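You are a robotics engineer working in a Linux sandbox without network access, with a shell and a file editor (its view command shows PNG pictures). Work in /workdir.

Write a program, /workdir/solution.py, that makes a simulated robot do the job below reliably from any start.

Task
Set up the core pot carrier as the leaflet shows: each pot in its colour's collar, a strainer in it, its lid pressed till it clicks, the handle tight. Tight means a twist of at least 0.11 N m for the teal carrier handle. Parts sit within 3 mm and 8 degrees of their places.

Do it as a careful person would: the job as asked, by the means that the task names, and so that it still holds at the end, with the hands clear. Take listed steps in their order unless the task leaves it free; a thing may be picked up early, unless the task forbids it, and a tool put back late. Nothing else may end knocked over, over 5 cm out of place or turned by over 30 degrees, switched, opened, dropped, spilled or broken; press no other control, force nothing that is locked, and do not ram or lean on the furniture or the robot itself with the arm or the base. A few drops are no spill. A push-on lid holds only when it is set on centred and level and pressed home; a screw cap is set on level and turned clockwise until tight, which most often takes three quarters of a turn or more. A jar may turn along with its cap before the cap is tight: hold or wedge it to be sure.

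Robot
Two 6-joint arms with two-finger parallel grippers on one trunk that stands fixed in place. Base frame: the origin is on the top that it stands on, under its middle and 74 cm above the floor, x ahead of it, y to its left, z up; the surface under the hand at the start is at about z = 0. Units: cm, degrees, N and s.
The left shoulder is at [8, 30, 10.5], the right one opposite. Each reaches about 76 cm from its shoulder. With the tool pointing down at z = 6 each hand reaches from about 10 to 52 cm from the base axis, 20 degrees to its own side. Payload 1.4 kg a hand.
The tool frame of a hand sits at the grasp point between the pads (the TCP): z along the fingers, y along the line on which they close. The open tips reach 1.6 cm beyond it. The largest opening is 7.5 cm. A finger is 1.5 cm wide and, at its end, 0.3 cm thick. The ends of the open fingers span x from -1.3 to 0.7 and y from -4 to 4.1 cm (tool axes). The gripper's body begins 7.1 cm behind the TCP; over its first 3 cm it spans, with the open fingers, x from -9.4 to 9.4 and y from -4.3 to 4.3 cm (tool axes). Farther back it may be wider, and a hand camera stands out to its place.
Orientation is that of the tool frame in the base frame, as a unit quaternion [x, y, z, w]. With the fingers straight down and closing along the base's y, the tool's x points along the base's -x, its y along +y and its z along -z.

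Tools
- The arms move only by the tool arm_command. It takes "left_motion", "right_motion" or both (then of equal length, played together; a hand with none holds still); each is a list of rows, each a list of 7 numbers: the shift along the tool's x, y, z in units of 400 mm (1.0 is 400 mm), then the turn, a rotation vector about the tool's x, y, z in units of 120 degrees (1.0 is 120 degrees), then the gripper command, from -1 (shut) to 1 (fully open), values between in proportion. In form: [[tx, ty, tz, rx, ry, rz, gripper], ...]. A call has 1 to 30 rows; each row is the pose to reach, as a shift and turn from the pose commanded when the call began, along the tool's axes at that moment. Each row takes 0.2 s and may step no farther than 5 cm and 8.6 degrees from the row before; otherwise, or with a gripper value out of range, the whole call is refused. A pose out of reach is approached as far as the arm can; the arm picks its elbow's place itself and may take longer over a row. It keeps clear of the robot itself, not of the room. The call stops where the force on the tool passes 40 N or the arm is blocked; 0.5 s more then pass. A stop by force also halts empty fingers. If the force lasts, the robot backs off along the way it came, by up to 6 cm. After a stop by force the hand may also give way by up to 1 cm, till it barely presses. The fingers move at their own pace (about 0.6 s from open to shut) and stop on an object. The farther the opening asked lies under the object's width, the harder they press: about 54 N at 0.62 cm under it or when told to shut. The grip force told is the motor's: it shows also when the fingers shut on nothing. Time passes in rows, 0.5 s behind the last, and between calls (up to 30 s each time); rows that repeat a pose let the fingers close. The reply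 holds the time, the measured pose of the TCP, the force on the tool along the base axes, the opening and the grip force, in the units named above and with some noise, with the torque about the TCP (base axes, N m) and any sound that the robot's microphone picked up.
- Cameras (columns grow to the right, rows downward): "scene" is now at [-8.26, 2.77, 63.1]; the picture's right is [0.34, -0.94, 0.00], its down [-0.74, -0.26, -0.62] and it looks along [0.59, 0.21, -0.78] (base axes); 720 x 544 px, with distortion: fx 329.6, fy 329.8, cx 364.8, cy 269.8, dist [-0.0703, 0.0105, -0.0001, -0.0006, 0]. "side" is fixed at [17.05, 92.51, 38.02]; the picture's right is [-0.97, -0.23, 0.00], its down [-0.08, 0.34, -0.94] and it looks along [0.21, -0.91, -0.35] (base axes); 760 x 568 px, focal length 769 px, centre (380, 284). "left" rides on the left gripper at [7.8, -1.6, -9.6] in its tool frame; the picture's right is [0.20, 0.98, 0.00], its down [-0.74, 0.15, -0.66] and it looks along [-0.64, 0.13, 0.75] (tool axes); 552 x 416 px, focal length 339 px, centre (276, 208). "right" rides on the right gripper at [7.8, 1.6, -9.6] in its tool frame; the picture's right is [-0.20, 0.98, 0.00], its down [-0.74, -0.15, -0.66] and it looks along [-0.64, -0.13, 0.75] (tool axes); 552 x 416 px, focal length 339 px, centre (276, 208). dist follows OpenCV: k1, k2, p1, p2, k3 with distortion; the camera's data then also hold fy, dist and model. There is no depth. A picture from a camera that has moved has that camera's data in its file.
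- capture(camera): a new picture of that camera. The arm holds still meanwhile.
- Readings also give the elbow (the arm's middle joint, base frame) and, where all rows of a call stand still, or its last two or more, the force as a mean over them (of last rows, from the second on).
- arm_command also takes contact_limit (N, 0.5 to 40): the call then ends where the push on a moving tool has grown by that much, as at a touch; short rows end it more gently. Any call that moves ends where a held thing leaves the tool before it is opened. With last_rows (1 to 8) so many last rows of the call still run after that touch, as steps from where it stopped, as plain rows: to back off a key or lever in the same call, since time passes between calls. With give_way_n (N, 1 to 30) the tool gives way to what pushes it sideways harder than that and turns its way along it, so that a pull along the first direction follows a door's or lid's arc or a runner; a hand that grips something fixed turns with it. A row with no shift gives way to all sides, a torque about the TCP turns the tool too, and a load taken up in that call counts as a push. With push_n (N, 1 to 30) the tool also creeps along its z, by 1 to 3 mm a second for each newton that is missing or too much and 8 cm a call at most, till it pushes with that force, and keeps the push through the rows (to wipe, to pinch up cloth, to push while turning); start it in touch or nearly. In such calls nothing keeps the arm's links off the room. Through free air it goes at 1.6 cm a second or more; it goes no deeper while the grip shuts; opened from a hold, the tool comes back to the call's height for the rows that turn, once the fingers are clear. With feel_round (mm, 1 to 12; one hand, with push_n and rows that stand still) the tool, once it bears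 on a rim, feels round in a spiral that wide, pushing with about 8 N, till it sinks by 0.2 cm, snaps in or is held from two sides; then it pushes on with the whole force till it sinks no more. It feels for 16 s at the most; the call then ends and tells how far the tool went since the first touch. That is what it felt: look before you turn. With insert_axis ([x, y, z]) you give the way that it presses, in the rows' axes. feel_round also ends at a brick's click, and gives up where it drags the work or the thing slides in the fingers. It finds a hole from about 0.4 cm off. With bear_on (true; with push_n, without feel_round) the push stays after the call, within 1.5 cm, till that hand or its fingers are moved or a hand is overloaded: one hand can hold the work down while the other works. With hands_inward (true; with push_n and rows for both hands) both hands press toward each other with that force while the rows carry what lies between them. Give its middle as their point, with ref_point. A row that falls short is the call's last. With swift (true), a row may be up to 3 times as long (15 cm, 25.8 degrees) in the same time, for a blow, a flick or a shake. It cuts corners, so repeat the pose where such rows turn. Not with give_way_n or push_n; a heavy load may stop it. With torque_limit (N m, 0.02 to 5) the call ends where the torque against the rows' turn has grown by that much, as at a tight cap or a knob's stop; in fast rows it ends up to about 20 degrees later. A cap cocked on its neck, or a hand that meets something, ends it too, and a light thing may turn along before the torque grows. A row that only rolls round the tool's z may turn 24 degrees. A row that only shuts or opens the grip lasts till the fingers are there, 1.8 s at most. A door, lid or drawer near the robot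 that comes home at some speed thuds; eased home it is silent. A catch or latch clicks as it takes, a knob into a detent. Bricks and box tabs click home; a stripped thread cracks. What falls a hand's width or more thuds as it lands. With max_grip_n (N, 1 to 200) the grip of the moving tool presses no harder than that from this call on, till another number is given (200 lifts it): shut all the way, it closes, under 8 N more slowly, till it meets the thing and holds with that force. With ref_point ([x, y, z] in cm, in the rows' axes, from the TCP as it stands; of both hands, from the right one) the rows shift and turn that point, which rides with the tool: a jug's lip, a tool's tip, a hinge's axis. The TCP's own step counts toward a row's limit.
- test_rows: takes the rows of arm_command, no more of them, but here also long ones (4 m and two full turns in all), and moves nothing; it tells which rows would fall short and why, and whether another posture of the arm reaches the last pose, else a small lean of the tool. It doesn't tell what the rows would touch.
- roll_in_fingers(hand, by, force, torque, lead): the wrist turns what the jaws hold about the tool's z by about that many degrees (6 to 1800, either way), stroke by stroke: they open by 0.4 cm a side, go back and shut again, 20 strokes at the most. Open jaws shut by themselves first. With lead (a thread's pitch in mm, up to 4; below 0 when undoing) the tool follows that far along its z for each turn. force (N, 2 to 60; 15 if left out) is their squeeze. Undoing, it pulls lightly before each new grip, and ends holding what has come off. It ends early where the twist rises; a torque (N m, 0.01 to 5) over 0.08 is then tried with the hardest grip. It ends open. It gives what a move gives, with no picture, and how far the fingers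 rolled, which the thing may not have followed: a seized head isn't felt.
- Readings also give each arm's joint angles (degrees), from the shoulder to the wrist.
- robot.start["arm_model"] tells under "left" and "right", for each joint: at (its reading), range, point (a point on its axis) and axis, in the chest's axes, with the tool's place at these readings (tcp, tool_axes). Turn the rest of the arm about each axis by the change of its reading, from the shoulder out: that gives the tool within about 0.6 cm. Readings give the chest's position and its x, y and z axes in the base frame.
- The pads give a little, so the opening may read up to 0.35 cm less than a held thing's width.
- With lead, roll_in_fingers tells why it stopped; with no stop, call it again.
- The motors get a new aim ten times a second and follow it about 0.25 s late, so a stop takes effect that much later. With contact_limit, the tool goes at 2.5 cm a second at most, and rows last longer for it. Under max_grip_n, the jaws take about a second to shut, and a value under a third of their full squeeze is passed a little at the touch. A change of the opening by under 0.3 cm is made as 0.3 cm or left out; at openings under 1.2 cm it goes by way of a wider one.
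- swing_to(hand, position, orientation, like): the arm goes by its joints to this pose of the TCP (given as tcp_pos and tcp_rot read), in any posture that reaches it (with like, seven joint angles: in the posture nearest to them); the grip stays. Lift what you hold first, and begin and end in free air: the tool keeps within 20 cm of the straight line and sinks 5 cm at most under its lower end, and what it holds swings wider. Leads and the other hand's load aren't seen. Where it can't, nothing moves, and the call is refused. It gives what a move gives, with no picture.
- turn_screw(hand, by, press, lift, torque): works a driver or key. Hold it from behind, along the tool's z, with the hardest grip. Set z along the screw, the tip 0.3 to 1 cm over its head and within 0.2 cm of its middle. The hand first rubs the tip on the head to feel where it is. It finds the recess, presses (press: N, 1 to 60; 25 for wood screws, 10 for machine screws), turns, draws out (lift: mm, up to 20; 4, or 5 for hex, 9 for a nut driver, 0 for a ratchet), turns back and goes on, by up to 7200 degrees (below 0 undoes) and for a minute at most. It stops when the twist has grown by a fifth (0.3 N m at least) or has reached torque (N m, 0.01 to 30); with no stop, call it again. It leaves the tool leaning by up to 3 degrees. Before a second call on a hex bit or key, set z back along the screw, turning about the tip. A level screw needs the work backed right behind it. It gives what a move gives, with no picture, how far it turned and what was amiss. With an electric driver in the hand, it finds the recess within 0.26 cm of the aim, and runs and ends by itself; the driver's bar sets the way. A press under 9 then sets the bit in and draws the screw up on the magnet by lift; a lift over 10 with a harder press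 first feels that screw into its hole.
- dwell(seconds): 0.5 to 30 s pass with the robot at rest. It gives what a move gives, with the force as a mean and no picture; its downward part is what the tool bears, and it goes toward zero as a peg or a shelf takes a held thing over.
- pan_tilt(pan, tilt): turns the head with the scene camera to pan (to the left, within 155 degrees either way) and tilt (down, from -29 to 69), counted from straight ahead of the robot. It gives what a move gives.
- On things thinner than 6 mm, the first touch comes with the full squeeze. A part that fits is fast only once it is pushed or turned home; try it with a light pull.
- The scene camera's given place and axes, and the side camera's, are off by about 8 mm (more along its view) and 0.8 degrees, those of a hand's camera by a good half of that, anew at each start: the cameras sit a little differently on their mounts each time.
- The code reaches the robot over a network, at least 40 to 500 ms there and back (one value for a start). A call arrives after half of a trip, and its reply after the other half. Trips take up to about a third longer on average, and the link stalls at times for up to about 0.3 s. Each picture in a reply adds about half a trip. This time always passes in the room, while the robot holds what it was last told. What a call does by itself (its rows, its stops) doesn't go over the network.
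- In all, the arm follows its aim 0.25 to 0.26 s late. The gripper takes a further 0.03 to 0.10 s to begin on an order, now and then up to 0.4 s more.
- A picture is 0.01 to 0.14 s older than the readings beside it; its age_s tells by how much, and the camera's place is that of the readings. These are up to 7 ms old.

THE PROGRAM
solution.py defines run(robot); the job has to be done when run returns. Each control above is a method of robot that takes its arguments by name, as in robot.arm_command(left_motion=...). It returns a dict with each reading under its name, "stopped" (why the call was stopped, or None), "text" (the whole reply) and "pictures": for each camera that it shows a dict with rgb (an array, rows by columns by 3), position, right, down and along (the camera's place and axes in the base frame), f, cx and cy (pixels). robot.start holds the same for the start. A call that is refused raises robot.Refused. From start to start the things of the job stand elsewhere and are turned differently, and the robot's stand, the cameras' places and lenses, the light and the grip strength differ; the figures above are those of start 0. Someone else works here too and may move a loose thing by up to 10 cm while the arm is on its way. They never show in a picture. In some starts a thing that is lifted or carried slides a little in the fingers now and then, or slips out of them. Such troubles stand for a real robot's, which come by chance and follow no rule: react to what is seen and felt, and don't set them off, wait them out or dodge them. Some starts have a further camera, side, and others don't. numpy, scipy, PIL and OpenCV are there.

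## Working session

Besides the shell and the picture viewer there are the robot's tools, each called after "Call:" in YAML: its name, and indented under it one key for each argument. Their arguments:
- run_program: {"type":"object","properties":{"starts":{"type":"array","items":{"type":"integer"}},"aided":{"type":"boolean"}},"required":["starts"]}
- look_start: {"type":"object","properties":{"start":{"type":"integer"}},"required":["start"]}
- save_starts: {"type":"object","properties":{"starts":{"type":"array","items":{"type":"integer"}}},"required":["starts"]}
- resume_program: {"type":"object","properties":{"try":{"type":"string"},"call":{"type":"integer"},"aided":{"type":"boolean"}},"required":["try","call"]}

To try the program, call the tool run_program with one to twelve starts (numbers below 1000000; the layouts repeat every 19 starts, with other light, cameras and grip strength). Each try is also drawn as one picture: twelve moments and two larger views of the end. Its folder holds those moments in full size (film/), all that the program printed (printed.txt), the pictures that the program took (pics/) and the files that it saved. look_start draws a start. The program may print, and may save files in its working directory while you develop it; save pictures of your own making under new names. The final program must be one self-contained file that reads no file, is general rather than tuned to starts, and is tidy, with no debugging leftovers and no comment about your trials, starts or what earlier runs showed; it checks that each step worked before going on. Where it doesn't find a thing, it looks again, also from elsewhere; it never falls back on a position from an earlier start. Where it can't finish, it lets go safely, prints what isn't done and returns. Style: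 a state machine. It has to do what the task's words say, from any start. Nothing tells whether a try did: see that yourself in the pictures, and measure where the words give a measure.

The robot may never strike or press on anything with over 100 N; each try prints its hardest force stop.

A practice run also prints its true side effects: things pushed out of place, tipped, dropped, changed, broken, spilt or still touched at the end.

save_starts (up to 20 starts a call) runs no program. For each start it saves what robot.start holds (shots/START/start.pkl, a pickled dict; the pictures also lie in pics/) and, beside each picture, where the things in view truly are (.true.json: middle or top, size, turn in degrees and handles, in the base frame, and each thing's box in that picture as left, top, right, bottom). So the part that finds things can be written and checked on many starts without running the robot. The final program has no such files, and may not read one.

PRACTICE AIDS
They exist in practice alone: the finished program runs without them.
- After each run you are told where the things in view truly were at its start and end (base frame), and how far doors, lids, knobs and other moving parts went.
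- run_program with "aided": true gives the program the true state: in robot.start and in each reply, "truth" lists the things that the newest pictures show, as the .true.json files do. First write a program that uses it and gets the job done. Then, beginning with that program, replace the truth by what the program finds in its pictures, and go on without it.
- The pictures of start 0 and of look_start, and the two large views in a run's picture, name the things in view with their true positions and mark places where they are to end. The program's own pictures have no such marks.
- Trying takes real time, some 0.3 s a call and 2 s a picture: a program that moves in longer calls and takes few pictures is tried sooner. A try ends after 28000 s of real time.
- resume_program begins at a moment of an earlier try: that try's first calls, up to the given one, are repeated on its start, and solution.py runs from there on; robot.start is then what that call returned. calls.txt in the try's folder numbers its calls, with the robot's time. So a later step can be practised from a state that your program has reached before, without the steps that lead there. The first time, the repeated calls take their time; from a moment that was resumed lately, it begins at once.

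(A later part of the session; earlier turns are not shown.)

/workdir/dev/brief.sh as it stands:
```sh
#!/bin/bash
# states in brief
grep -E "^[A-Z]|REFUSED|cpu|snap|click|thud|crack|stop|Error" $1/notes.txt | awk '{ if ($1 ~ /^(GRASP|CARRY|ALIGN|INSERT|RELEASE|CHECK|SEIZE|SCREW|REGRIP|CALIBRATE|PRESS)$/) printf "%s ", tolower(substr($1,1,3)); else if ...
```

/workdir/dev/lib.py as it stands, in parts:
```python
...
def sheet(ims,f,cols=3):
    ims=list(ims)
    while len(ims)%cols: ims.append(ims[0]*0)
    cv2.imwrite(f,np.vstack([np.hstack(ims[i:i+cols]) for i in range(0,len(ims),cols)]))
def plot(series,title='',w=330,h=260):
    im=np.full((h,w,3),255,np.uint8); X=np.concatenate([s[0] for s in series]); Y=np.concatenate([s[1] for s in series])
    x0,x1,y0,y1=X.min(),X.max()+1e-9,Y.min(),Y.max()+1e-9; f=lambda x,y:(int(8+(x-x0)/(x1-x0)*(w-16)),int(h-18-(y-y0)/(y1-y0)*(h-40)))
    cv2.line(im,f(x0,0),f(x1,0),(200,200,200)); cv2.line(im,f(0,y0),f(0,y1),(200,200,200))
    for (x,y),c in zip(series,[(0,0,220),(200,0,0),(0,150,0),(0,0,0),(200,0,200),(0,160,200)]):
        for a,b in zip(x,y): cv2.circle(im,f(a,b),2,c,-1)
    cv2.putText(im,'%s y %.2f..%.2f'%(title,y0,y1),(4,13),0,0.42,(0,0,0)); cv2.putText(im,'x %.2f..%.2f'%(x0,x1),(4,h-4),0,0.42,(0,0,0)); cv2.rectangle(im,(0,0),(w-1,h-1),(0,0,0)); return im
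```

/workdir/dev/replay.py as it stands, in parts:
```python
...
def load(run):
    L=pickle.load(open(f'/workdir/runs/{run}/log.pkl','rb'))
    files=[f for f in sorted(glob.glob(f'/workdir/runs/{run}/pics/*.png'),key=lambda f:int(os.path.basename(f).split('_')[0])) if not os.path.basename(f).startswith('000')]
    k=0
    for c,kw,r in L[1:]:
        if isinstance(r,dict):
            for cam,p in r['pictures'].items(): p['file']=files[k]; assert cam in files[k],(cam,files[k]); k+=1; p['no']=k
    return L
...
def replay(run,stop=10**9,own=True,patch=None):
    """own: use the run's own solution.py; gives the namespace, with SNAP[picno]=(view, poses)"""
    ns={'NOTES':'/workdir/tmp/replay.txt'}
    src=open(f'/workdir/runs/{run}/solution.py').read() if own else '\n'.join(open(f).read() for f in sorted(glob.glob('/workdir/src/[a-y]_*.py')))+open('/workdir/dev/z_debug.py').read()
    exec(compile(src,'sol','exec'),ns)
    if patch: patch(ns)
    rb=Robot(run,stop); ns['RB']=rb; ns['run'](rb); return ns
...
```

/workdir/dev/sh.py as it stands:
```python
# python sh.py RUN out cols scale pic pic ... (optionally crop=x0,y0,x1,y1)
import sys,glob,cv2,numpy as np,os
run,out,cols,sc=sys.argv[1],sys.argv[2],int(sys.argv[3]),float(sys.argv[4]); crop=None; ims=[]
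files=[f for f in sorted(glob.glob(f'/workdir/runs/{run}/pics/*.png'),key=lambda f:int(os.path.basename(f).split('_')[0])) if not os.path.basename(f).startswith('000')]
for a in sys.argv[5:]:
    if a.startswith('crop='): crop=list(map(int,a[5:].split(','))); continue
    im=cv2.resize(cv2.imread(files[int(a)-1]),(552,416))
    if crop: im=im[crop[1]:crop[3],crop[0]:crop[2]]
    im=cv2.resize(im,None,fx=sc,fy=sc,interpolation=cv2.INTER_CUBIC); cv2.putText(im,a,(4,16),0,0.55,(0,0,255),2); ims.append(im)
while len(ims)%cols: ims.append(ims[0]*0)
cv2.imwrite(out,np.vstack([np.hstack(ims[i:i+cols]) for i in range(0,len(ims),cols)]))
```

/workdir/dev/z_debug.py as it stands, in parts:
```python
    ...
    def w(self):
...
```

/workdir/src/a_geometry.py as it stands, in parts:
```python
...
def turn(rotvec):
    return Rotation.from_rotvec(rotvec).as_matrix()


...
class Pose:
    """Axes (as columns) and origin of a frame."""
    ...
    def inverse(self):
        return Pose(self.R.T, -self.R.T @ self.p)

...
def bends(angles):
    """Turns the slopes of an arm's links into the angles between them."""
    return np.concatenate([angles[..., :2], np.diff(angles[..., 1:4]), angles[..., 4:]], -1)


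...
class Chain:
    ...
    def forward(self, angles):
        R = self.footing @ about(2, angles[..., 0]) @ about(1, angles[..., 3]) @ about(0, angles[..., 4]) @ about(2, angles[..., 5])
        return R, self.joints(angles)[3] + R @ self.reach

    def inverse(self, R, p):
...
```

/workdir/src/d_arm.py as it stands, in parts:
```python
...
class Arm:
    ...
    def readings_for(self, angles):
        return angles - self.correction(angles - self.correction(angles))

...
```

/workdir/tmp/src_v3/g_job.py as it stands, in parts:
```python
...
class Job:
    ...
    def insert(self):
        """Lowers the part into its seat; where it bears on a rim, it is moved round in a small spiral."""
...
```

```bash
cd /workdir && for s in 0 2 8; do grep -h TRIAL runs/017_start$s/notes.txt | cut -c7-220; echo; done
```

```text
-0.12 0.00 0.00 miss [-0.09  0.03 -0.01] tilt 0.2 F 0.6 -> True 0.96 mid [34.57  8.72  4.68] tilt 0.3 to -56 [([34.3, 8.8, 2.8], 0), ([34.3, 8.8, 4.8], 0)] pic 34
-0.12 0.15 0.00 miss [-0.02 -0.01  0.22] tilt 0.2 F 2.7 -> True 0.91 mid [34.61  8.75  4.75] tilt 0.3 to -24 [([34.3, 8.8, 2.8], 0), ([34.4, 8.8, 4.8], 0)] pic 41
-0.12 -0.15 0.00 miss [-0.24  0.02 -0.08] tilt 0.2 F 2.1 -> True 0.92 mid [34.64  8.81  4.71] tilt 0.4 to 24 [([34.4, 8.8, 2.8], 0), ([34.4, 8.9, 4.8], 0)] pic 46
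-0.12 0.00 0.15 miss [-0.23  0.12  0.23] tilt 0.5 F 4.2 -> True 0.86 mid [34.65  8.79  4.74] tilt 0.3 to -10 [([34.4, 8.8, 2.8], 0), ([34.4, 8.8, 4.8], 0)] pic 53
-0.12 0.00 -0.15 miss [-0.06 -0.16  0.01] tilt 0.0 F 0.2 -> True 0.94 mid [34.6   8.76  4.69] tilt 0.2 to 9 [([34.4, 8.8, 2.8], 0), ([34.3, 8.9, 4.8], 0)] pic 60
-0.12 0.25 0.15 miss [ 0.19  0.11 -0.05] tilt 0.2 F 0.5 -> True 0.91 mid [34.65  8.79  4.71] tilt 0.4 to 18 [([34.4, 8.8, 2.8], 0), ([34.4, 8.8, 4.8], 0)] pic 66
-0.12 -0.25 -0.15 miss [-0.21  0.03  0.23] tilt 0.2 F 2.7 -> True 0.88 mid [34.64  8.77  4.74] tilt 0.4 to 18 [([34.4, 8.8, 2.8], 0), ([34.4, 8.8, 4.8], 0)] pic 71
-0.12 0.00 0.00 miss [-0.1  -0.    0.24] tilt 0.2 F 4.9 -> True 0.84 mid [34.66  8.78  4.76] tilt 0.4 to 25 [([34.4, 8.9, 2.8], 0), ([34.4, 8.8, 4.8], 0)] pic 78
0.50 0.20 0.00 miss [ 0.08 -0.    0.36] tilt 0.1 F 0.0 -> True 0.81 mid [34.46  8.68  4.71] tilt 17.1 to 168 [([34.3, 8.8, 2.8], 0), ([34.0, 8.8, 5.2], 19)] pic 83
    nudge 0.9 F [ 1.3 -0.5  4.5] at [ 0.06 -0.1   0.3 ] -> True 0.92 mid [34.66  8.8   4.7 ] tilt 0.4 to 10 [([34.4, 8.8, 2.8], 0), ([34.4, 8.8, 4.8], 0)] pic 84
0.50 -0.13 0.15 miss [-0.15  0.09  0.58] tilt 0.1 F -0.3 -> True 0.85 mid [34.66  8.83  4.68] tilt 0.3 to 13 [([34.4, 8.9, 2.8], 0), ([34.4, 8.9, 4.8], 0)] pic 91
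0.50 -0.02 -0.20 miss [-0.12 -0.15  0.59] tilt 0.1 F -1.4 -> True 0.90 mid [34.46  8.48  4.89] tilt 21.0 to -138 [([34.3, 8.9, 2.8], 0), ([34.1, 8.6, 5.2], 22)] pic 98
    nudge 0.0 F [-0.2  0.5  6.4] at [ 0.02 -0.11  0.87] -> True 0.92 mid [34.43  8.43  4.9 ] tilt 21.1 to -138 [([34.3, 8.9, 2.8], 0), ([34.1, 8.6, 5.2], 22)] pic 99
    nudge 0.5 F [ 1.8 -2.1  8.4] at [ 0.01 -0.13  0.97] -> True 0.87 mid [34.46  8.46  4.86] tilt 19.8 to -139 [([34.3, 8.8, 2.8], 0), ([34.1, 8.6, 5.2], 21)] pic 100
    nudge 0.9 F [ 1.7 -0.3  2.6] at [-0.03 -0.14  0.35] -> True 0.88 mid [34.64  8.75  4.7 ] tilt 0.4 to 6 [([34.4, 8.8, 2.8], 0), ([34.4, 8.8, 4.8], 0)] pic 101
0.50 0.16 0.12 miss [ 0.09 -0.04  0.38] tilt 0.1 F -0.3 -> True 0.82 mid [34.45  8.69  4.75] tilt 14.1 to 174 [([34.3, 8.9, 2.8], 0), ([34.0, 8.8, 5.2], 20)] pic 108
    nudge 0.0 F [ 1.5 -0.3  4.4] at [ 0.13 -0.1   0.76] -> True 0.90 mid [34.41  8.7   4.74] tilt 16.2 to 168 [([34.3, 8.9, 2.8], 0), ([34.0, 8.9, 5.2], 19)] pic 109
    nudge 0.5 F [-0.7 -0.2  1.7] at [-0.09 -0.04  0.4 ] -> True 0.92 mid [34.61  8.69  4.72] tilt 0.3 to -61 [([34.4, 8.8, 2.8], 0), ([34.3, 8.7, 4.8], 0)] pic 110
0.50 -0.19 0.04 miss [-0.1  -0.03  0.4 ] tilt 0.2 F -1.3 -> True 0.85 mid [34.63  8.78  4.68] tilt 0.3 to 3 [([34.3, 8.9, 2.8], 0), ([34.3, 8.8, 4.8], 0)] pic 115
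0.50 0.10 -0.18 miss [-0.   -0.24  0.61] tilt 0.0 F -0.4 -> True 0.83 mid [34.27  8.26  4.95] tilt 32.5 to -130 [([34.3, 8.9, 2.8], 0), ([33.9, 8.4, 5.1], 33)] pic 121
    nudge 0.9 F [ 0.1 -0.7  1.4] at [ 0.13 -0.05  0.34] -> True 0.90 mid [34.26  8.23  4.98] tilt 34.5 to -131 [([34.4, 8.9, 2.8], 0), ([34.0, 8.3, 5.1], 35)] pic 122
    nudge 0.0 F [1.8 0.3 8.5] at [0.05 0.17 1.31] -> True 0.86 mid [33.93  8.58  5.33] tilt 27.8 to 165 [([34.4, 8.8, 2.8], 0), ([33.8, 8.4, 5.1], 34)] pic 123
    nudge 0.5 F [0.3 0.  7.9] at [0.02 0.02 1.17] -> True 0.86 mid [34.09  8.52  5.17] tilt 24.4 to 162 [([34.4, 8.8, 2.8], 0), ([33.8, 8.4, 5.1], 33)] pic 124

-0.12 0.00 0.00 miss [-0.2   0.02  0.31] tilt 0.6 F 2.4 -> True 0.94 mid [29.37 -3.4   4.75] tilt 0.2 to 33 [([29.2, -3.1, 2.8], 0), ([29.2, -3.1, 4.8], 0)] pic 33
-0.12 0.15 0.00 miss [-0.25  0.13  0.34] tilt 0.8 F 4.2 -> True 0.95 mid [29.38 -3.38  4.78] tilt 0.2 to 83 [([29.2, -3.1, 2.8], 0), ([29.2, -3.1, 4.8], 0)] pic 38
-0.12 -0.15 0.00 miss [-0.13  0.09 -0.05] tilt 0.3 F -0.3 -> True 0.91 mid [29.39 -3.39  4.76] tilt 0.1 to 62 [([29.2, -3.0, 2.8], 0), ([29.2, -3.1, 4.8], 0)] pic 43
-0.12 0.00 0.15 miss [-0.44  0.06  0.32] tilt 1.2 F 2.3 -> True 0.95 mid [29.4  -3.42  4.75] tilt 0.1 to 47 [([29.3, -3.1, 2.8], 0), ([29.2, -3.1, 4.8], 0)] pic 48
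-0.12 0.00 -0.15 miss [ 0.02 -0.01 -0.  ] tilt 0.2 F 1.9 -> True 0.94 mid [29.37 -3.39  4.74] tilt 0.3 to 113 [([29.2, -3.1, 2.8], 0), ([29.2, -3.1, 4.8], 0)] pic 55
-0.12 0.25 0.15 miss [ 0.17  0.11 -0.01] tilt 0.1 F 0.6 -> True 0.99 mid [29.47 -3.44  4.84] tilt 0.4 to -3 [([29.4, -3.1, 2.8], 0), ([29.3, -3.1, 4.8], 0)] pic 61
-0.12 -0.25 -0.15 miss [-0.18 -0.02  0.36] tilt 0.2 F 4.2 -> True 0.89 mid [29.42 -3.41  4.76] tilt 0.2 to 51 [([29.3, -3.1, 2.8], 0), ([29.2, -3.1, 4.8], 0)] pic 68
-0.12 0.00 0.00 miss [-0.   -0.01 -0.24] tilt 0.2 F 1.0 -> True 0.95 mid [29.4  -3.43  4.73] tilt 0.1 to 51 [([29.2, -3.1, 2.8], 0), ([29.2, -3.2, 4.8], 0)] pic 74
0.50 0.20 0.00 miss [0.28 0.03 0.43] tilt 0.2 F 0.5 -> False 0.09 mid [29.35 -3.44  4.69] tilt 0.0 to 94 [([29.4, -3.1, 2.8], 0)] pic 79
0.50 -0.13 0.15 miss [-0.1   0.14  0.48] tilt 0.1 F -0.3 -> False 0.23 mid [29.35 -3.36  4.69] tilt 0.0 to 108 [] pic 106

-0.12 0.00 0.00 miss [-0.01 -0.09 -0.19] tilt 0.2 F 0.9 -> True 1.00 mid [ 16.04 -23.3    4.64] tilt 0.2 to -45 [([15.5, -23.8, 2.8], 0)] pic 29
-0.12 0.15 0.00 miss [ 0.14  0.09 -0.05] tilt 0.3 F 0.9 -> True 0.95 mid [ 16.09 -23.32   4.75] tilt 0.3 to -22 [([15.6, -23.8, 2.8], 0)] pic 34
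-0.12 -0.15 0.00 miss [-0.08 -0.02 -0.17] tilt 0.4 F 1.2 -> True 0.97 mid [ 16.07 -23.29   4.7 ] tilt 0.3 to -16 [([15.6, -23.8, 2.8], 0)] pic 40
-0.12 0.00 0.15 miss [-0.29 -0.    0.27] tilt 0.9 F 7.9 -> True 0.96 mid [ 16.07 -23.24   4.67] tilt 0.2 to -5 [([15.5, -23.8, 2.8], 0)] pic 45
-0.12 0.00 -0.15 miss [-0.09 -0.25 -0.08] tilt 0.1 F 0.3 -> True 0.95 mid [ 16.09 -23.24   4.73] tilt 0.3 to 5 [([15.6, -23.7, 2.8], 0)] pic 50
-0.12 0.25 0.15 miss [ 0.1   0.15 -0.06] tilt 0.3 F 2.4 -> True 0.95 mid [ 16.06 -23.26   4.71] tilt 0.3 to 5 [([15.5, -23.8, 2.8], 0)] pic 57
-0.12 -0.25 -0.15 miss [-0.15 -0.09 -0.12] tilt 0.6 F -2.0 -> True 0.95 mid [ 16.06 -23.26   4.68] tilt 0.2 to 2 [([15.6, -23.8, 2.8], 0)] pic 62
-0.12 0.00 0.00 miss [-0.05 -0.03 -0.2 ] tilt 0.5 F 0.2 -> True 0.96 mid [ 16.09 -23.24   4.73] tilt 0.4 to 16 [([15.5, -23.8, 2.8], 0)] pic 67
0.50 0.20 0.00 miss [0.19 0.03 0.47] tilt 0.0 F 0.2 -> True 0.95 mid [ 15.79 -23.21   4.91] tilt 21.3 to -178 [([15.5, -23.8, 2.8], 0)] pic 72
    nudge 0.9 F [0.9 1.  5.9] at [0.07 0.14 0.37] -> True 0.95 mid [ 16.1  -23.29   4.75] tilt 0.3 to -6 [([15.6, -23.8, 2.8], 0)] pic 73
0.50 -0.13 0.15 miss [-0.12  0.17  0.47] tilt 0.1 F -0.8 -> True 0.98 mid [ 16.44 -22.92   4.96] tilt 21.3 to 59 [([15.6, -23.8, 2.8], 0)] pic 78
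    nudge 0.0 F [-0.4  0.4 13.1] at [0.01 0.02 1.03] -> True 0.96 mid [ 16.39 -22.96   4.91] tilt 20.6 to 61 [([15.6, -23.8, 2.8], 0)] pic 79
    nudge 0.5 F [-1.2  0.6 13.8] at [-0.12 -0.02  1.08] -> True 0.99 mid [ 16.31 -22.96   4.93] tilt 18.6 to 74 [([15.6, -23.8, 2.8], 0)] pic 80
    nudge 0.9 F [-0.3 -1.2  4.2] at [-0.19 -0.04  0.36] -> True 0.96 mid [ 16.08 -23.17   4.73] tilt 0.5 to 31 [([15.6, -23.7, 2.8], 0)] pic 81
0.50 -0.02 -0.20 miss [-0.04 -0.2   0.55] tilt 0.2 F -1.8 -> True 0.93 mid [ 16.27 -23.65   4.98] tilt 23.8 to -83 [([15.5, -23.7, 2.8], 0)] pic 86
    nudge 0.0 F [-0.6  0.9 12.8] at [0.1  0.45 1.02] -> True 0.95 mid [ 16.25 -23.57   5.  ] tilt 23.2 to -84 [([15.5, -23.7, 2.8], 0)] pic 87
    nudge 0.5 F [-0.1  0.  12.6] at [0.1  0.36 0.97] -> True 0.94 mid [ 16.36 -23.84   4.96] tilt 28.8 to -80 [([15.6, -23.8, 2.8], 0)] pic 88
    nudge 0.9 F [0.  0.5 0.7] at [0.1  0.16 0.08] -> True 0.90 mid [ 16.29 -23.94   4.9 ] tilt 35.7 to -76 [([15.5, -23.7, 2.8], 0)] pic 89
0.50 0.16 0.12 miss [0.13 0.03 0.43] tilt 0.3 F -0.7 -> True 0.97 mid [ 15.61 -23.43   4.97] tilt 22.0 to -137 [([15.6, -23.7, 2.8], 0), ([15.2, -24.0, 5.2], 23)] pic 113
    nudge 0.0 F [ 1.4 -1.  11.6] at [0.18 0.1  0.79] -> True 0.94 mid [ 15.69 -23.42   4.93] tilt 18.1 to -127 [([15.6, -23.7, 2.8], 0), ([15.4, -24.0, 5.1], 19)] pic 114
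    nudge 0.5 F [ 0.1  0.2 10.7] at [0.08 0.02 0.89] -> True 0.96 mid [ 15.7  -23.46   4.92] tilt 18.2 to -127 [([15.6, -23.7, 2.8], 0), ([15.4, -24.0, 5.1], 19)] pic 115
    nudge 0.9 F [-0.6  0.8 11.1] at [0.11 0.03 1.01] -> True 0.94 mid [ 15.69 -23.46   4.93] tilt 17.8 to -127 [([15.6, -23.7, 2.8], 0), ([15.4, -24.0, 5.1], 19)] pic 116
0.50 -0.19 0.04 miss [-0.05 -0.13  0.6 ] tilt 0.6 F 1.0 -> True 0.95 mid [ 15.73 -23.25   4.7 ] tilt 0.3 to -4 [([15.5, -23.7, 2.8], 0), ([15.6, -23.7, 4.8], 0)] pic 123
0.50 0.10 -0.18 miss [ 0.14 -0.16  0.37] tilt 0.0 F 0.3 -> True 0.97 mid [ 15.59 -23.54   4.96] tilt 22.1 to -142 [([15.5, -23.7, 2.8], 0), ([15.2, -24.0, 5.2], 24)] pic 128
    nudge 0.0 F [0.4 0.1 9.9] at [0.35 0.21 0.89] -> True 0.97 mid [ 15.63 -23.51   4.98] tilt 21.8 to -142 [([15.6, -23.7, 2.8], 0), ([15.3, -24.0, 5.2], 23)] pic 129
    nudge 0.5 F [ 0.   0.2 11.1] at [0.24 0.43 0.89] -> True 0.96 mid [ 15.58 -23.5    4.9 ] tilt 20.4 to -155 [([15.6, -23.8, 2.8], 0), ([15.3, -24.0, 5.2], 22)] pic 130
    nudge 0.9 F [ 0.9  1.1 10.4] at [0.49 0.4  1.  ] -> True 0.97 mid [ 15.63 -23.44   4.87] tilt 17.4 to -154 [([15.6, -23.8, 2.8], 0), ([15.3, -23.9, 5.1], 19)] pic 131
0.50 0.07 0.19 miss [0.06 0.2  0.52] tilt 0.3 F -1.1 -> True 0.97 mid [ 15.65 -22.87   4.94] tilt 27.1 to 102 [([15.5, -23.9, 2.8], 0), ([15.4, -23.3, 5.2], 28)] pic 137
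    nudge 0.0 F [-0.1 -0.6 12.2] at [0.07 0.1  0.96] -> True 0.88 mid [ 15.71 -22.84   4.93] tilt 26.9 to 102 [([15.5, -23.9, 2.8], 0), ([15.4, -23.3, 5.2], 28)] pic 138
    nudge 0.5 F [-2.2 -4.1 11.4] at [ 0.1  -0.49  0.97] -> True 0.96 mid [ 15.71 -22.6    4.86] tilt 34.7 to 100 [([15.5, -23.7, 2.8], 0), ([15.4, -23.1, 5.1], 35)] pic 139
    nudge 0.9 F [-0.9  0.8  0.8] at [-0.21 -0.27  0.06] -> True 0.94 mid [ 15.72 -22.61   4.86] tilt 35.4 to 100 [([15.5, -23.8, 2.8], 0), ([15.4, -23.1, 5.1], 36)] pic 140
0.50 -0.18 -0.08 miss [-0.16 -0.13  0.46] tilt 0.1 F -1.2 -> True 0.94 mid [ 15.6  -23.13   4.7 ] tilt 0.4 to 31 [([15.5, -23.7, 2.8], 0)] pic 164
0.50 0.18 -0.09 miss [ 0.2  -0.12  0.48] tilt 0.2 F -0.3 -> True 0.91 mid [ 15.61 -23.15   4.75] tilt 0.5 to 16 [([15.6, -23.8, 2.8], 0)] pic 170
0.50 -0.06 0.19 miss [-0.04  0.04  0.43] tilt 0.4 F -1.4 -> True 0.97 mid [ 15.63 -23.12   4.72] tilt 0.5 to 34 [([15.5, -23.7, 2.8], 0)] pic 175
0.50 -0.11 -0.17 miss [-0.09 -0.12  0.47] tilt 0.2 F -0.6 -> True 0.93 mid [ 15.61 -23.2    4.69] tilt 0.4 to 12 [([15.5, -23.8, 2.8], 0)] pic 180
0.50 0.20 0.03 miss [0.18 0.06 0.58] tilt 0.5 F 0.0 -> True 0.94 mid [ 15.61 -23.18   4.7 ] tilt 0.4 to 7 [([15.6, -23.8, 2.8], 0)] pic 187
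0.50 -0.16 0.12 miss [-0.05  0.1   0.41] tilt 0.7 F -0.8 -> True 0.94 mid [ 15.58 -23.24   4.66] tilt 0.2 to -43 [([15.5, -23.8, 2.8], 0)] pic 192
0.50 0.01 -0.20 miss [ 0.07 -0.15  0.46] tilt 0.2 F -0.3 -> True 0.95 mid [ 15.6  -23.18   4.67] tilt 0.3 to 15 [([15.5, -23.8, 2.8], 0)] pic 197
```

```bash
cd /workdir && bash dev/brief.sh runs/015_start13 | cut -c1-400; grep -n "^EXAMINE" runs/015_start13/notes.txt | head -3; n=$(grep -n "^RECOVER" runs/015_start13/notes.txt | head -1 | cut -d: -f1); sed -n "$((n-6)),$((n+40))p" runs/015_start13/notes.txt | cut -c1-220
```

```text
SURVEY t0 None |    cpu 3.0 | cal cal cal cal cal cal 
t48 yellow pot right -> yellow cost 1.2 | gra car ali ins rel che 
t78 purple pot left -> purple cost 1.2 | gra car ali ins rel che 
t108 blue pot right -> blue cost 1.3 | gra car   #69 t126.1 arm r n9 [ 50.77 -18.92   7.29] F [-6.2 -0.2 -2.5] Tz -0.13 w 1.18 g 0.1 stopped in row 1 (right hand): the held | RECOVER t126 blue pot | SEARCH t128 blue pot | EXAMINE t130 blue pot | 
t134 orange pot right -> orange cost 1.4 | gra car ali ins rel che 
t165 red pot right -> red cost 1.6 | gra car ali ins rel che 
t191 green pot right -> green cost 3.1 | gra car ali ins rel che EXAMINE t220 blue pot | EXAMINE t224 blue pot | EXAMINE t228 blue pot | EXAMINE t232 blue pot | EXAMINE t238 blue pot | EXAMINE t242 blue pot | EXAMINE t246 blue pot | EXAMINE t252 blue pot | EXAMINE t256 blue pot | EXAMINE t260 blue pot | EXAMINE t266 blue pot | EXAMINE t270 blue pot | EXAMINE t274 blue pot | EXAMINE t279 blue pot |
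168:EXAMINE t130 blue pot
291:EXAMINE t220 blue pot
295:EXAMINE t224 blue pot
  #66 pic 25 right
      ok  blue pot sup 0.84/140 chi 3 step [ 0.08  0.12 -0.1 ] [-0.  -0.4  0.1] at [ 51.35 -18.61   0.37] tilt 0.0
  #67 t123.1 arm r n2 [ 50.85 -18.86   3.17] F [ 0.3 -0.1 -0.1] Tz 0.0 w 3.08 g 9.9   
  #68 t124.9 arm r n4 [ 50.77 -18.86   6.97] F [ 2.8 -0.3  0.9] Tz 0.07 w 3.11 g 0.0   
CARRY t125 blue pot
  #69 t126.1 arm r n9 [ 50.77 -18.92   7.29] F [-6.2 -0.2 -2.5] Tz -0.13 w 1.18 g 0.1 stopped in row 1 (right hand): the held thing left the tool; the commanded pose is now the measured one  stopped in row 1 (right hand)
RECOVER t126 blue pot
  #70 t127.9 arm r n4 [ 50.72 -18.82  10.31] F [-6.5 -1.  -2.9] Tz 0.0 w 0.0 g 0.0   
CHOOSE t128 blue pot
SEARCH t128 blue pot
  #71 t129.7 arm r n4 [ 42.12 -20.44  13.88] F [7.4 1.8 3.2] Tz 0.02 w 7.42 g 0.1   
  #72 pic 26 right
      BAD blue pot sup 0.48/137 chi 1 step [-0.1   0.08 -0.35] [0.8 0.1 0. ] at [ 48.79 -20.     0.37] tilt 0.0
      ok  blue pot sup 0.82/139 chi 1 step [ 0.38  0.03 -0.52] [-0.   1.2 -2. ] at [ 50.01 -19.88   1.78] tilt 89.0
CHOOSE t130 blue pot
EXAMINE t130 blue pot
  #73 t134.5 arm r n12 [ 44.95 -15.58  10.27] F [ 0.4 -0.7  1.4] Tz 0.0 w 7.42 g 0.1   
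  #74 pic 27 right
CHOOSE t134 blue pot
APPROACH t134 orange pot right -> orange cost 1.4 take [ 75.  47.  91. 169.   5.  25.] lean 12 leave [ 31.  42.  93. 168.   0.   1.]
  #75 t139.5 arm r n16 [17.17 15.93  7.52] F [ 0.5 -0.8 -0.3] Tz -0.03 w 5.01 g 0.0   
  #76 pic 28 right
      ok  orange pot sup 0.89/139 chi 11 step [ 0.16 -0.    0.4 ] [ 0.8 -0.3 -0.2] at [17.78 16.17  0.37] tilt 0.0
GRASP t140 orange pot
  #77 t142.2 arm r n5 [17.45 15.59  3.33] F [-2.  -5.6 -1.5] Tz -0.01 w 5.01 g 0.1   
  #78 pic 29 right
      ok  orange pot sup 0.85/140 chi 9 step [0.11 0.   0.2 ] [ 0.6 -0.2 -0.2] at [17.72 16.11  0.37] tilt 0.0
  #79 t145.8 arm r n2 [17.49 15.63  3.22] F [0.9 3.  0.1] Tz 0.02 w 3.14 g 12.6   
  #80 t147.7 arm r n4 [17.37 15.64  7.16] F [ -1.6 -10.8  -3.6] Tz 0.04 w 3.14 g 12.2   
CARRY t148 orange pot
  #81 t151.2 arm r n13 [44.88 -6.78  7.62] F [2.9 2.2 1. ] Tz -0.03 w 3.14 g 12.6   
  #82 pic 30 right
      ok  disc sup 0.97/213 chi 5 step [-0.08 -0.08 -0.14] [-0.1  0.1 -0.3] at [39.69 -5.3  -0.02] tilt 0.0
      ok  orange pot sup 0.72/79 chi 8 step [0.04 0.02 0.14] [ 0.8 -0.1  0. ] at [45.41 -6.53  4.96] tilt 0.1 loc [-0.02 -0.01  2.82] miss [ 0.2  -0.29]
ALIGN t151 orange pot
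  #83 t153.6 arm r n3 [44.57 -6.53  6.3 ] F [1.8 0.2 0.2] Tz 0.04 w 3.14 g 12.2   
  #84 pic 31 right
      ok  disc sup 0.95/208 chi 6 step [-0.09  0.14 -0.08] [-0.   0.1  0.2] at [39.65 -5.22 -0.02] tilt 0.0
      ok  orange pot sup 0.69/79 chi 1 step [-0.    0.01  0.02] [ 0.6 -0.1  0. ] at [45.15 -6.33  3.61] tilt 0.3 loc [-0.04 -0.01  2.81] miss [-0.02 -0.18]
  #85 t156.0 arm r n3 [44.62 -6.49  5.21] F [-1.5 -1.1  0.4] Tz 0.0 w 3.14 g 12.6   
  #86 pic 32 right
      ok  disc sup 0.90/206 chi 5 step [ 0.02  0.01 -0.1 ] [-0.1  0.1 -0. ] at [39.66 -5.21 -0.02] tilt 0.0
      ok  orange pot sup 0.76/80 chi 0 step [-0.04 -0.02  0.03] [ 0.3  0.1 -0. ] at [45.13 -6.21  2.48] tilt 0.3 loc [-0.04 -0.02  2.82] miss [-0.05 -0.07]
  #87 t158.2 arm r n2 [44.6  -6.38  5.21] F [1.8 1.2 0.2] Tz 0.0 w 3.14 g 12.2   
  #88 pic 33 right
      ok  disc sup 0.90/207 chi 0 step [-0.   -0.   -0.01] [-0. -0. -0.] at [39.65 -5.21 -0.02] tilt 0.0
      ok  orange pot sup 0.77/79 chi 0 step [-0.04 -0.01  0.04] [ 0.2  0.1 -0. ] at [45.12 -6.13  2.43] tilt 0.2 loc [-0.03 -0.02  2.82] miss [-0.06  0.02]
```

```bash
cd /workdir && sed -n 288,312p runs/015_start13/notes.txt | cut -c1-200; python dev/sh.py 015_start13 tmp/a.png 3 0.8 26 27 52 53 54 55
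```

```text
      ok  disc sup 0.87/349 chi 1 step [-0.   -0.05  0.03] [ 0.  0. -0.] at [39.73 -5.32 -0.01] tilt 0.0
      ok  green pot sup 0.79/111 chi 0 step [ 0.06  0.02 -0.01] [-0.2  0.3  0. ] at [36.18 -9.63  1.32] tilt 0.3 loc [-5.59 -0.01  1.34]
CHOOSE t220 green pot
EXAMINE t220 blue pot
  #130 t224.1 arm r n7 [ 43.82 -26.07  10.11] F [0.3 0.3 1.8] Tz -0.03 w 7.48 g 0.1   
  #131 pic 51 right
CHOOSE t224 blue pot
EXAMINE t224 blue pot
  #132 t228.1 arm r n10 [ 42.84 -19.83  10.  ] F [ 0.7 -0.1  1.2] Tz 0.06 w 7.48 g 0.1   
  #133 pic 52 right
CHOOSE t228 blue pot
EXAMINE t228 blue pot
  #134 t232.2 arm r n10 [ 44.67 -15.59  10.04] F [-1.  -0.2 -0.7] Tz 0.04 w 7.48 g 0.1   
  #135 pic 53 right
CHOOSE t232 blue pot
EXAMINE t232 blue pot
  #136 t237.9 arm r n19 [ 43.79 -25.93   9.95] F [2.  0.4 0.8] Tz -0.01 w 7.48 g 0.0   
  #137 pic 54 right
CHOOSE t238 blue pot
EXAMINE t238 blue pot
  #138 t242.0 arm r n10 [ 42.86 -20.02  10.08] F [-0.6 -0.3 -0.4] Tz 0.03 w 7.48 g 0.1   
  #139 pic 55 right
CHOOSE t242 blue pot
EXAMINE t242 blue pot
  #140 t246.0 arm r n10 [ 44.69 -15.65   9.96] F [-1.6 -0.7 -1. ] Tz 0.04 w 7.48 g 0.1   
```

View /workdir/tmp/a.png

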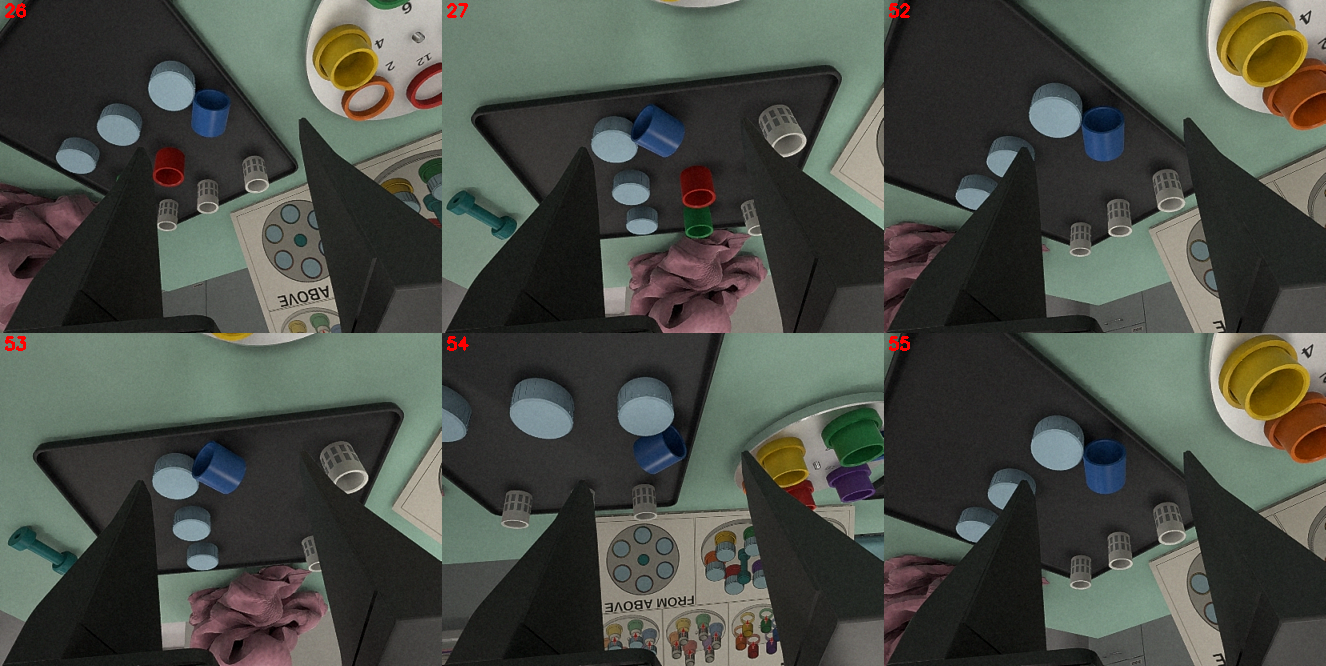

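```bash
cd /workdir && for r in runs/01[0-7]*; do [ -f $r/notes.txt ] && echo "$r grasps $(grep -c '^GRASP\|^TRIAL [-(0]' $r/notes.txt) left $(grep -c 'left the tool' $r/notes.txt) thud $(grep -c 'thud' $r/notes.txt)"; done; for r in runs/015_start8 runs/011_start8 runs/010_start3 runs/011_start4; do grep -B7 -A1 "left the tool" $r/notes.txt | cut -c1-170; echo; done
```

```text
runs/010_start1 grasps 0 left 0 thud 0
runs/010_start2 grasps 0 left 0 thud 0
runs/010_start3 grasps 0 left 0 thud 0
runs/010_start4 grasps 0 left 0 thud 0
runs/011_start0 grasps 1 left 0 thud 0
runs/011_start4 grasps 1 left 0 thud 0
runs/011_start8 grasps 0 left 0 thud 0
runs/011_start9 grasps 2 left 0 thud 0
runs/012_start9 grasps 0 left 0 thud 0
runs/013_start9 grasps 0 left 0 thud 0
runs/014_start9 grasps 0 left 0 thud 0
runs/015_start0 grasps 23 left 0 thud 0
runs/015_start13 grasps 6 left 1 thud 0
runs/015_start2 grasps 18 left 0 thud 0
runs/015_start8 grasps 24 left 1 thud 0
runs/016_start0 grasps 28 left 1 thud 0
runs/016_start2 grasps 27 left 0 thud 0
runs/017_start0 grasps 17 left 1 thud 0
runs/017_start2 grasps 14 left 0 thud 0
runs/017_start8 grasps 27 left 0 thud 0
GRASP t214 strainer
  #177 t215.9 arm r n5 [ 41.17 -51.46   4.39] F [-0.2  0.4  0.6] Tz 0.02 w 4.37 g 0.0   
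  #178 pic 73 right
      ok  strainer sup 0.77/144 chi 5 step [ 0.13  0.08 -0.1 ] [-0.6 -0.2  0.2] at [ 41.63 -51.61   0.37] tilt 0.0
  #179 t218.5 arm r n2 [ 41.15 -51.55   4.29] F [ 0.8 -0.5  0.5] Tz 0.02 w 2.51 g 11.9   
  #180 t219.9 arm r n4 [ 41.16 -51.56   8.12] F [ 0.5 -0.3 -0.3] Tz -0.01 w 2.51 g 11.6   
CARRY t220 strainer
  #181 t222.7 arm r n10 [ 34.54 -35.59  12.11] F [-0.3 -1.2  0.2] Tz 0.0 w 0.0 g 14.6 stopped in row 6 (right hand): the held thing left the tool; the commanded pose is n
RECOVER t223 strainer
```

```bash
cd /workdir && for r in runs/016_start0 runs/017_start0; do grep -B9 -A12 "left the tool" $r/notes.txt | cut -c1-170; echo; done; cat > dev/slides.py <<'E'
import sys,re,numpy as np
for run in sys.argv[1:]:
    L=open(f'/workdir/runs/{run}/notes.txt').read().split('\n'); prev=None; st=None
    for l in L:
        if l[:1].isupper(): st=l.split()[0]
        if l.startswith(('GRASP','TRIAL')): prev=None; first=True
        if 'miss' in l and 'ok ' in l and ' loc ' in l:
            loc=np.array([float(x) for x in l.split('loc')[1].split(']')[0].strip(' [').split()]); step=[float(x) for x in re.findall(r'-?\d+\.\d*',l.split('step')[1].split(' at ')[0])]
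            if (prev is not None and np.abs(loc-prev).max()>0.2) or (prev is None and (np.abs(step[:3]).max()>0.35 or np.abs(step[3:]).max()>3)): print(run,st,prev,l.strip()[:150])
            prev=loc
E
python dev/slides.py 015_start0 015_start2 015_start8 015_start13
```

```text
      BAD red pot sup 0.14/58 chi 0 step [-0.05  0.02  0.06] [-0.3  0.   0. ] at [34.52  8.79  1.35] tilt 0.9 loc [5.64 0.02 1.36]
      BAD lid sup 0.31/49 chi 0 step [-0.04  0.03  0.07] [-0.2 -0.3  0. ] at [34.73  8.56  5.14] tilt 0.9 loc [-0.02  0.    2.12] miss [ 0.21 -0.23]
  #429 t538.1 arm l n4 [34.19  8.93  9.81] F [-0.4  0.1 -0.9] Tz -0.03 w 4.01 g 14.0   
CARRY t538 lid
  #430 t539.3 arm l n2 [34.1   9.12  9.35] F [-0.9  0.9 -0.3] Tz 0.0 w 4.01 g 14.6   
  #431 pic 169 left
      ok  disc sup 0.96/357 chi 0 step [ 0.01 -0.02 -0.02] [-0. -0. -0.] at [37.07 13.82 -0.01] tilt 0.0
      BAD red pot sup 0.33/79 chi 3 step [-0.13  0.07  0.22] [-0.9 -0.2 -0. ] at [34.52  8.79  1.35] tilt 0.9 loc [5.64 0.02 1.36]
      BAD lid sup 0.35/49 chi 0 step [-0.09  0.05  0.11] [-0.2 -0.4 -0. ] at [34.52  8.78  7.32] tilt 0.2 loc [-0.02  0.    2.12] miss [ 0.01 -0.  ]
  #432 t541.7 arm l n5 [26.97 17.59 15.02] F [-1.1 -0.3 -1.1] Tz -0.03 w 2.83 g 0.1 stopped in row 5 (left hand): the held thing left the tool; the commanded pose is now 
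RECOVER t542 lid
  #433 t543.2 arm l n4 [27.01 17.65 18.02] F [ 1.2 -0.9  1.3] Tz 0.0 w 0.17 g 0.1   
CHOOSE t543 lid
SEARCH t543 lid
  #434 t544.9 arm l n4 [18.6  20.55 14.  ] F [ 1.  -0.9  2. ] Tz 0.0 w 7.49 g 0.1   
  #435 pic 170 left
      ok  disc sup 0.73/638 chi 0 step [ 0.06 -0.1   0.01] [-0.  -0.1 -0.3] at [37.1  13.73 -0.01] tilt 0.0
CHOOSE t545 lid
SEARCH t545 lid
  #436 t549.8 arm l n18 [15.8  56.83 19.8 ] F [-0.9 -3.8 -4.3] Tz 0.11 w 7.49 g 0.0   
  #437 t551.1 pan r n0 [ 34.34 -38.61  20.05] F [0.3 0.  0.4] Tz 0.0 w 3.91 g 0.1   
  #438 t552.4 dwe r n0 [ 34.34 -38.61  20.05] F [ 0.4  1.  -0.3] Tz -0.01 w 3.91 g 0.1   

  #331 t419.3 arm l n5 [34.87  8.9  11.94] F [ 2.  -1.7  0.4] Tz -0.01 w 0.0 g 30.6   
  #332 t420.9 arm l n2 [34.88  8.93 12.11] F [-0.1  0.7 -0.2] Tz 0.01 w 4.56 g 0.0   
  #333 pic 124 left
      ok  disc sup 0.93/325 chi 0 step [ 0.02  0.04 -0.01] [ 0.  -0.1  0. ] at [37.13 13.78 -0.01] tilt 0.0
      BAD red pot sup 0.00/0 chi 0 step [0. 0. 0.] [0. 0. 0.] at [34.56  8.75  1.34] tilt 0.8 loc [ 5.65 -0.    1.36]
      ok  red lid sup 0.86/54 chi 5 step [-0.16 -0.32  0.62] [ -7.4 -23.3  -0. ] at [34.43  8.41  4.37] tilt 24.4 loc [6.01 0.04 4.39]
TRIAL     nudge 0.5 F [0.3 0.  7.9] at [0.02 0.02 1.17] -> True 0.86 mid [34.09  8.52  5.17] tilt 24.4 to 162 [([34.4, 8.8, 2.8], 0), ([33.8, 8.4, 5.1], 33)] pic 124
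  #334 t423.8 arm l n7 [33.72  8.81  6.65] F [0.5 0.5 1.1] Tz -0.01 w 4.56 g 0.1   
  #335 t426.3 arm l n2 [33.48  8.52  7.03] F [-0.8  0.3  3.6] Tz -0.06 w 2.81 g 8.3   
  #336 t428.8 arm l n3 [33.43  8.43  9.66] F [ 0.7 -0.3 -0.1] Tz 0.0 w 0.0 g 41.3 stopped in row 3 (left hand): the held thing left the tool; the commanded pose is now th
RECOVER t429 lid
  #337 t430.3 arm l n4 [33.35  8.49 12.69] F [-4.   3.7 -4.1] Tz 0.0 w 0.0 g 41.7   
CHOOSE t430 lid
SEARCH t430 lid
  #338 t431.9 arm l n4 [25.69 13.09 13.82] F [ 1.6 -0.2  0.5] Tz -0.05 w 7.39 g 0.0   
  #339 pic 125 left
      ok  disc sup 0.86/513 chi 1 step [-0.01 -0.08  0.03] [-0.  -0.1 -0.2] at [37.1  13.71 -0.01] tilt 0.0
      BAD lid sup 0.51/51 chi 0 step [-0.43  0.15 -0.04] [-0.1  0.1 -0. ] at [36.8  4.7  0. ] tilt 0.0
      ok  lid sup 0.54/68 chi 2 step [-0.28 -0.37 -0.02] [ 3.7 -1.1 11.9] at [35.14  4.28  1.9 ] tilt 86.5
CHOOSE t432 lid
EXAMINE t432 lid
  #340 t435.5 arm l n10 [34.91 10.25 10.  ] F [ 2.7 -1.4  1.9] Tz 0.03 w 7.39 g 0.1   

015_start2 CARRY None ok  yellow pot sup 0.77/82 chi 2 step [ 0.28 -0.25 -0.36] [ 0.3  0.3 -0. ] at [38.55 -6.15  5.22] tilt 0.2 loc [0.05 0.   2.84] miss [-0.01 -0.26]
015_start8 CARRY None ok  strainer sup 0.67/84 chi 2 step [ 0.38  0.15 -0.37] [-0.6  0.6  0. ] at [ 28.04 -23.06   6.93] tilt 0.5 loc [0.3  0.01 3.89] miss [-0.03  0.03]
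015_start8 CARRY None ok  strainer sup 0.71/91 chi 2 step [ 0.52 -0.09 -0.27] [-0.3  0.4  0. ] at [ 17.16 -23.32   6.96] tilt 0.4 loc [ 0.92 -0.01  3.89] miss [ 0.24 -0.05]
015_start8 INSERT [-0.2   0.01  2.21] ok  lid sup 0.82/46 chi 3 step [-0.15 -0.12 -0.07] [-7.3 11.7  0. ] at [ 28.22 -23.19   4.29] tilt 13.0 loc [ 0.08 -0.    2.14] miss [ 0.09 -0.08]
015_start8 CARRY None ok  lid sup 0.94/48 chi 13 step [ 0.26  0.12 -0.43] [ 0.  -0.7 -0. ] at [ 27.98 -23.12   7.1 ] tilt 0.0 loc [-0.03  0.02  2.27] miss [-0.08 -0.08]
```

```bash
cd /workdir && n=$(grep -n "^ALIGN.*handle" runs/015_start8/notes.txt | head -1 | cut -d: -f1); sed -n "$((n-4)),$((n+75))p" runs/015_start8/notes.txt | grep -v "lid sup\|pic " | cut -c1-190; cat > dev/t24.py <<'E'
# commanded vs reached joint angles
import sys; sys.path.insert(0,'/workdir/dev')
from replay import *
run=sys.argv[1]; out=[]
def patch(ns):
    old=ns['Arm'].pass_through
    def pt(self,points,rest,**o):
        a0=self.angles.copy(); c0=self.command; known=self.command_known; w=self.readings_for(points)
        old(self,points,rest,**o)
        rows=np.array(ns['RB'].L[ns['RB'].k][1][self.side+'_motion'])[-1]
        cmd=Pose(c0.R@turn(np.radians(rows[3:6]*120)),c0(rows[:3]*40))
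        out.append(dict(side=self.side,a0=a0,wanted=w,cmd=getattr(self,'model',self.chain).inverse(cmd.R,cmd.p),got=self.angles.copy(),pressed=self.pressed is not None,rest=rest,known=known,k=ns['RB'].k,miss=self.read.p-getattr(self,'model',self.chain).forward(w[-1])[1],F=self.force.copy()))
    ns['Arm'].pass_through=pt
replay(run,patch=patch); pickle.dump(out,open(f'/workdir/runs/{run}/moves.pkl','wb')); print(len(out))
E
(python dev/t24.py 015_start8 & python dev/t24.py 015_start0; wait; python dev/t24.py 015_start2 & python dev/t24.py 017_start8; wait)
```

```text
      ok  handle sup 0.95/91 chi 3 step [-0.06  0.1  -0.24] [-0.4  0.  -0. ] at [ 22.62 -23.44   6.18] tilt 1.0 loc [-0.25  0.02  7.2 ] miss [ 0.11 -0.29]
ALIGN t636 handle
  #532 t638.0 arm r n5 [ 22.61 -23.33  10.61] F [1.1 0.5 1. ] Tz -0.02 w 2.51 g 31.8   
      ok  disc sup 0.83/169 chi 1 step [0.05 0.01 0.04] [ 0.1 -0.1  0. ] at [ 22.51 -23.16   0.01] tilt 0.0
      ok  handle sup 0.99/91 chi 1 step [-0.04  0.13 -0.23] [-0.2  0.2  0. ] at [ 22.64 -23.23   3.4 ] tilt 0.3 loc [-0.25  0.03  7.22] miss [ 0.13 -0.08]
  #534 t639.6 arm r n3 [ 22.57 -23.33   9.8 ] F [1.3 0.  0.8] Tz -0.02 w 2.51 g 32.8   
      ok  disc sup 0.82/145 chi 0 step [ 0.02 -0.    0.02] [ 0.  -0.   0.1] at [ 22.51 -23.15   0.01] tilt 0.0
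      ok  handle sup 0.98/91 chi 0 step [-0.03  0.12 -0.21] [-0.1  0.2 -0. ] at [ 22.63 -23.24   2.54] tilt 0.3 loc [-0.25  0.03  7.23] miss [ 0.12 -0.09]
  #536 t641.1 arm r n2 [ 22.59 -23.33   9.66] F [0.  0.2 0.8] Tz -0.03 w 2.51 g 32.2   
      ok  disc sup 0.82/147 chi 1 step [-0.02  0.01  0.05] [ 0.1  0.  -0. ] at [ 22.51 -23.15   0.01] tilt 0.0
      ok  handle sup 0.99/92 chi 0 step [-0.03  0.12 -0.2 ] [-0.1  0.2 -0. ] at [ 22.66 -23.22   2.41] tilt 0.3 loc [-0.25  0.03  7.23] miss [ 0.15 -0.07]
  #538 t642.5 arm r n2 [ 22.54 -23.39   9.58] F [-0.4  0.4 -0.4] Tz -0.01 w 2.51 g 32.3   
      ok  disc sup 0.83/143 chi 1 step [-0.01 -0.05  0.05] [-0.  0. -0.] at [ 22.51 -23.16   0.01] tilt 0.0
      ok  handle sup 0.99/91 chi 0 step [-0.03  0.12 -0.19] [-0.   0.1  0. ] at [ 22.58 -23.26   2.34] tilt 0.2 loc [-0.25  0.03  7.24] miss [ 0.07 -0.1 ]
INSERT t642 handle
  #540 t644.2 arm r n3 [ 22.5  -23.34   9.25] F [-0.2  1.5  5. ] Tz 0.02 w 2.48 g 31.8   
  #541 t647.0 arm r n11 [ 22.5  -23.36   9.25] F [2.7 3.  6.2] Tz -0.03 w 2.48 g 31.9   
  #542 t649.0 arm r n7 [ 22.69 -23.24  13.4 ] F [-1.2 -0.9 -1.4] Tz 0.01 w 2.48 g 32.1   
CARRY t649 handle
  #543 t650.1 arm r n2 [ 22.61 -23.33  13.48] F [ 0.5 -0.4 -0.8] Tz 0.02 w 2.48 g 32.2   
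      ok  disc sup 0.78/165 chi 5 step [-0.26 -0.27  0.05] [-0.   0.1  0.4] at [ 22.28 -23.37   0.01] tilt 0.0
      ok  handle sup 0.98/91 chi 1 step [ 0.02  0.06 -0.18] [-0.3 -0.3 -0. ] at [ 22.75 -23.24   6.22] tilt 0.6 loc [-0.2   0.03  7.26] miss [0.53 0.15]
ALIGN t650 handle
  #545 t652.1 arm r n5 [ 22.36 -23.75  10.68] F [0.1 0.9 0.3] Tz -0.03 w 2.48 g 32.0   
      ok  disc sup 0.83/166 chi 3 step [0.05 0.03 0.03] [ 0.1 -0.  -0.2] at [ 22.24 -23.38   0.01] tilt 0.0
      ok  handle sup 0.98/91 chi 1 step [ 0.01  0.13 -0.21] [-0.2 -0.3 -0. ] at [ 22.42 -23.67   3.38] tilt 0.5 loc [-0.18  0.02  7.25] miss [ 0.18 -0.28]
  #547 t653.7 arm r n3 [ 22.29 -23.62   9.84] F [-0.2 -0.6  1.5] Tz 0.0 w 2.48 g 32.1   
      ok  disc sup 0.84/145 chi 1 step [0.01 0.03 0.01] [ 0.1  0.  -0.1] at [ 22.25 -23.39   0.01] tilt 0.0
339
362
Not done: lid (red)
Not done: lid (blue)
Not done: lid (purple)
Not done: handle (centre)
233
Not done: lid (red)
271
```

```bash
cd /workdir/dev && cat > t25.py <<'E'
from lib import *
import sys
ims=[]
for run,side in (('015_start8','right'),('015_start0','left'),('015_start2','right'),('017_start8','right')):
    M=[m for m in pickle.load(open(f'/workdir/runs/{run}/moves.pkl','rb')) if m['side']==side and not m['pressed'] and m['rest']]
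    mv=np.array([bends(m['wanted'][-1]-(m['wanted'][-3] if len(m['wanted'])>2 else m['a0'])) for m in M]); err=np.array([bends(m['got']-m['wanted'][-1]) for m in M]); lag=np.array([bends(m['got']-m['cmd']) for m in M])
    miss=np.array([m['miss'] for m in M]); small=np.array([np.abs(m['wanted'][-1]-m['a0']).max()<5 for m in M])
    print(run,side,len(M),'miss rms all',np.sqrt((miss**2).mean(0)),'small',np.sqrt((miss[small]**2).mean(0)),'median lateral',np.median(np.hypot(*miss[small,:2].T)))
    print('   lag', [round(float(np.median(-(lag[:,j]*np.sign(mv[:,j]))[abs(mv[:,j])>0.4])),2) for j in range(6)],'err rms',np.sqrt((err[small]**2).mean(0)))
    for j in range(5): ims.append(plot([(np.clip(mv[:,j],-1.5,1.5),np.clip(err[:,j],-.6,.6))],'%s j%d'%(run[4:],j),w=260,h=200))
sheet(ims,'/workdir/tmp/a.png',5)
E
python t25.py
```

```text
015_start8 right 297 miss rms all [0.101 0.07  0.103] small [0.1   0.065 0.105] median lateral 0.07363582464273472
   lag [0.12, 0.28, 0.28, 0.31, 0.27, 0.28] err rms [0.187 0.207 0.22  0.2   0.201 0.212]
015_start0 left 218 miss rms all [0.071 0.076 0.109] small [0.064 0.051 0.1  ] median lateral 0.06519800205480863
   lag [0.14, 0.36, 0.28, 0.23, 0.29, 0.17] err rms [0.098 0.194 0.268 0.24  0.145 0.151]
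015_start2 right 132 miss rms all [0.08  0.086 0.141] small [0.071 0.065 0.111] median lateral 0.07267693365893967
   lag [0.1, 0.32, 0.3, 0.25, 0.24, 0.19] err rms [0.12  0.238 0.29  0.234 0.128 0.129]
017_start8 right 236 miss rms all [0.066 0.061 0.065] small [0.052 0.049 0.055] median lateral 0.06069792271209579
   lag [0.06, 0.18, 0.27, 0.27, 0.21, 0.15] err rms [0.223 0.206 0.129 0.163 0.156 0.223]
```

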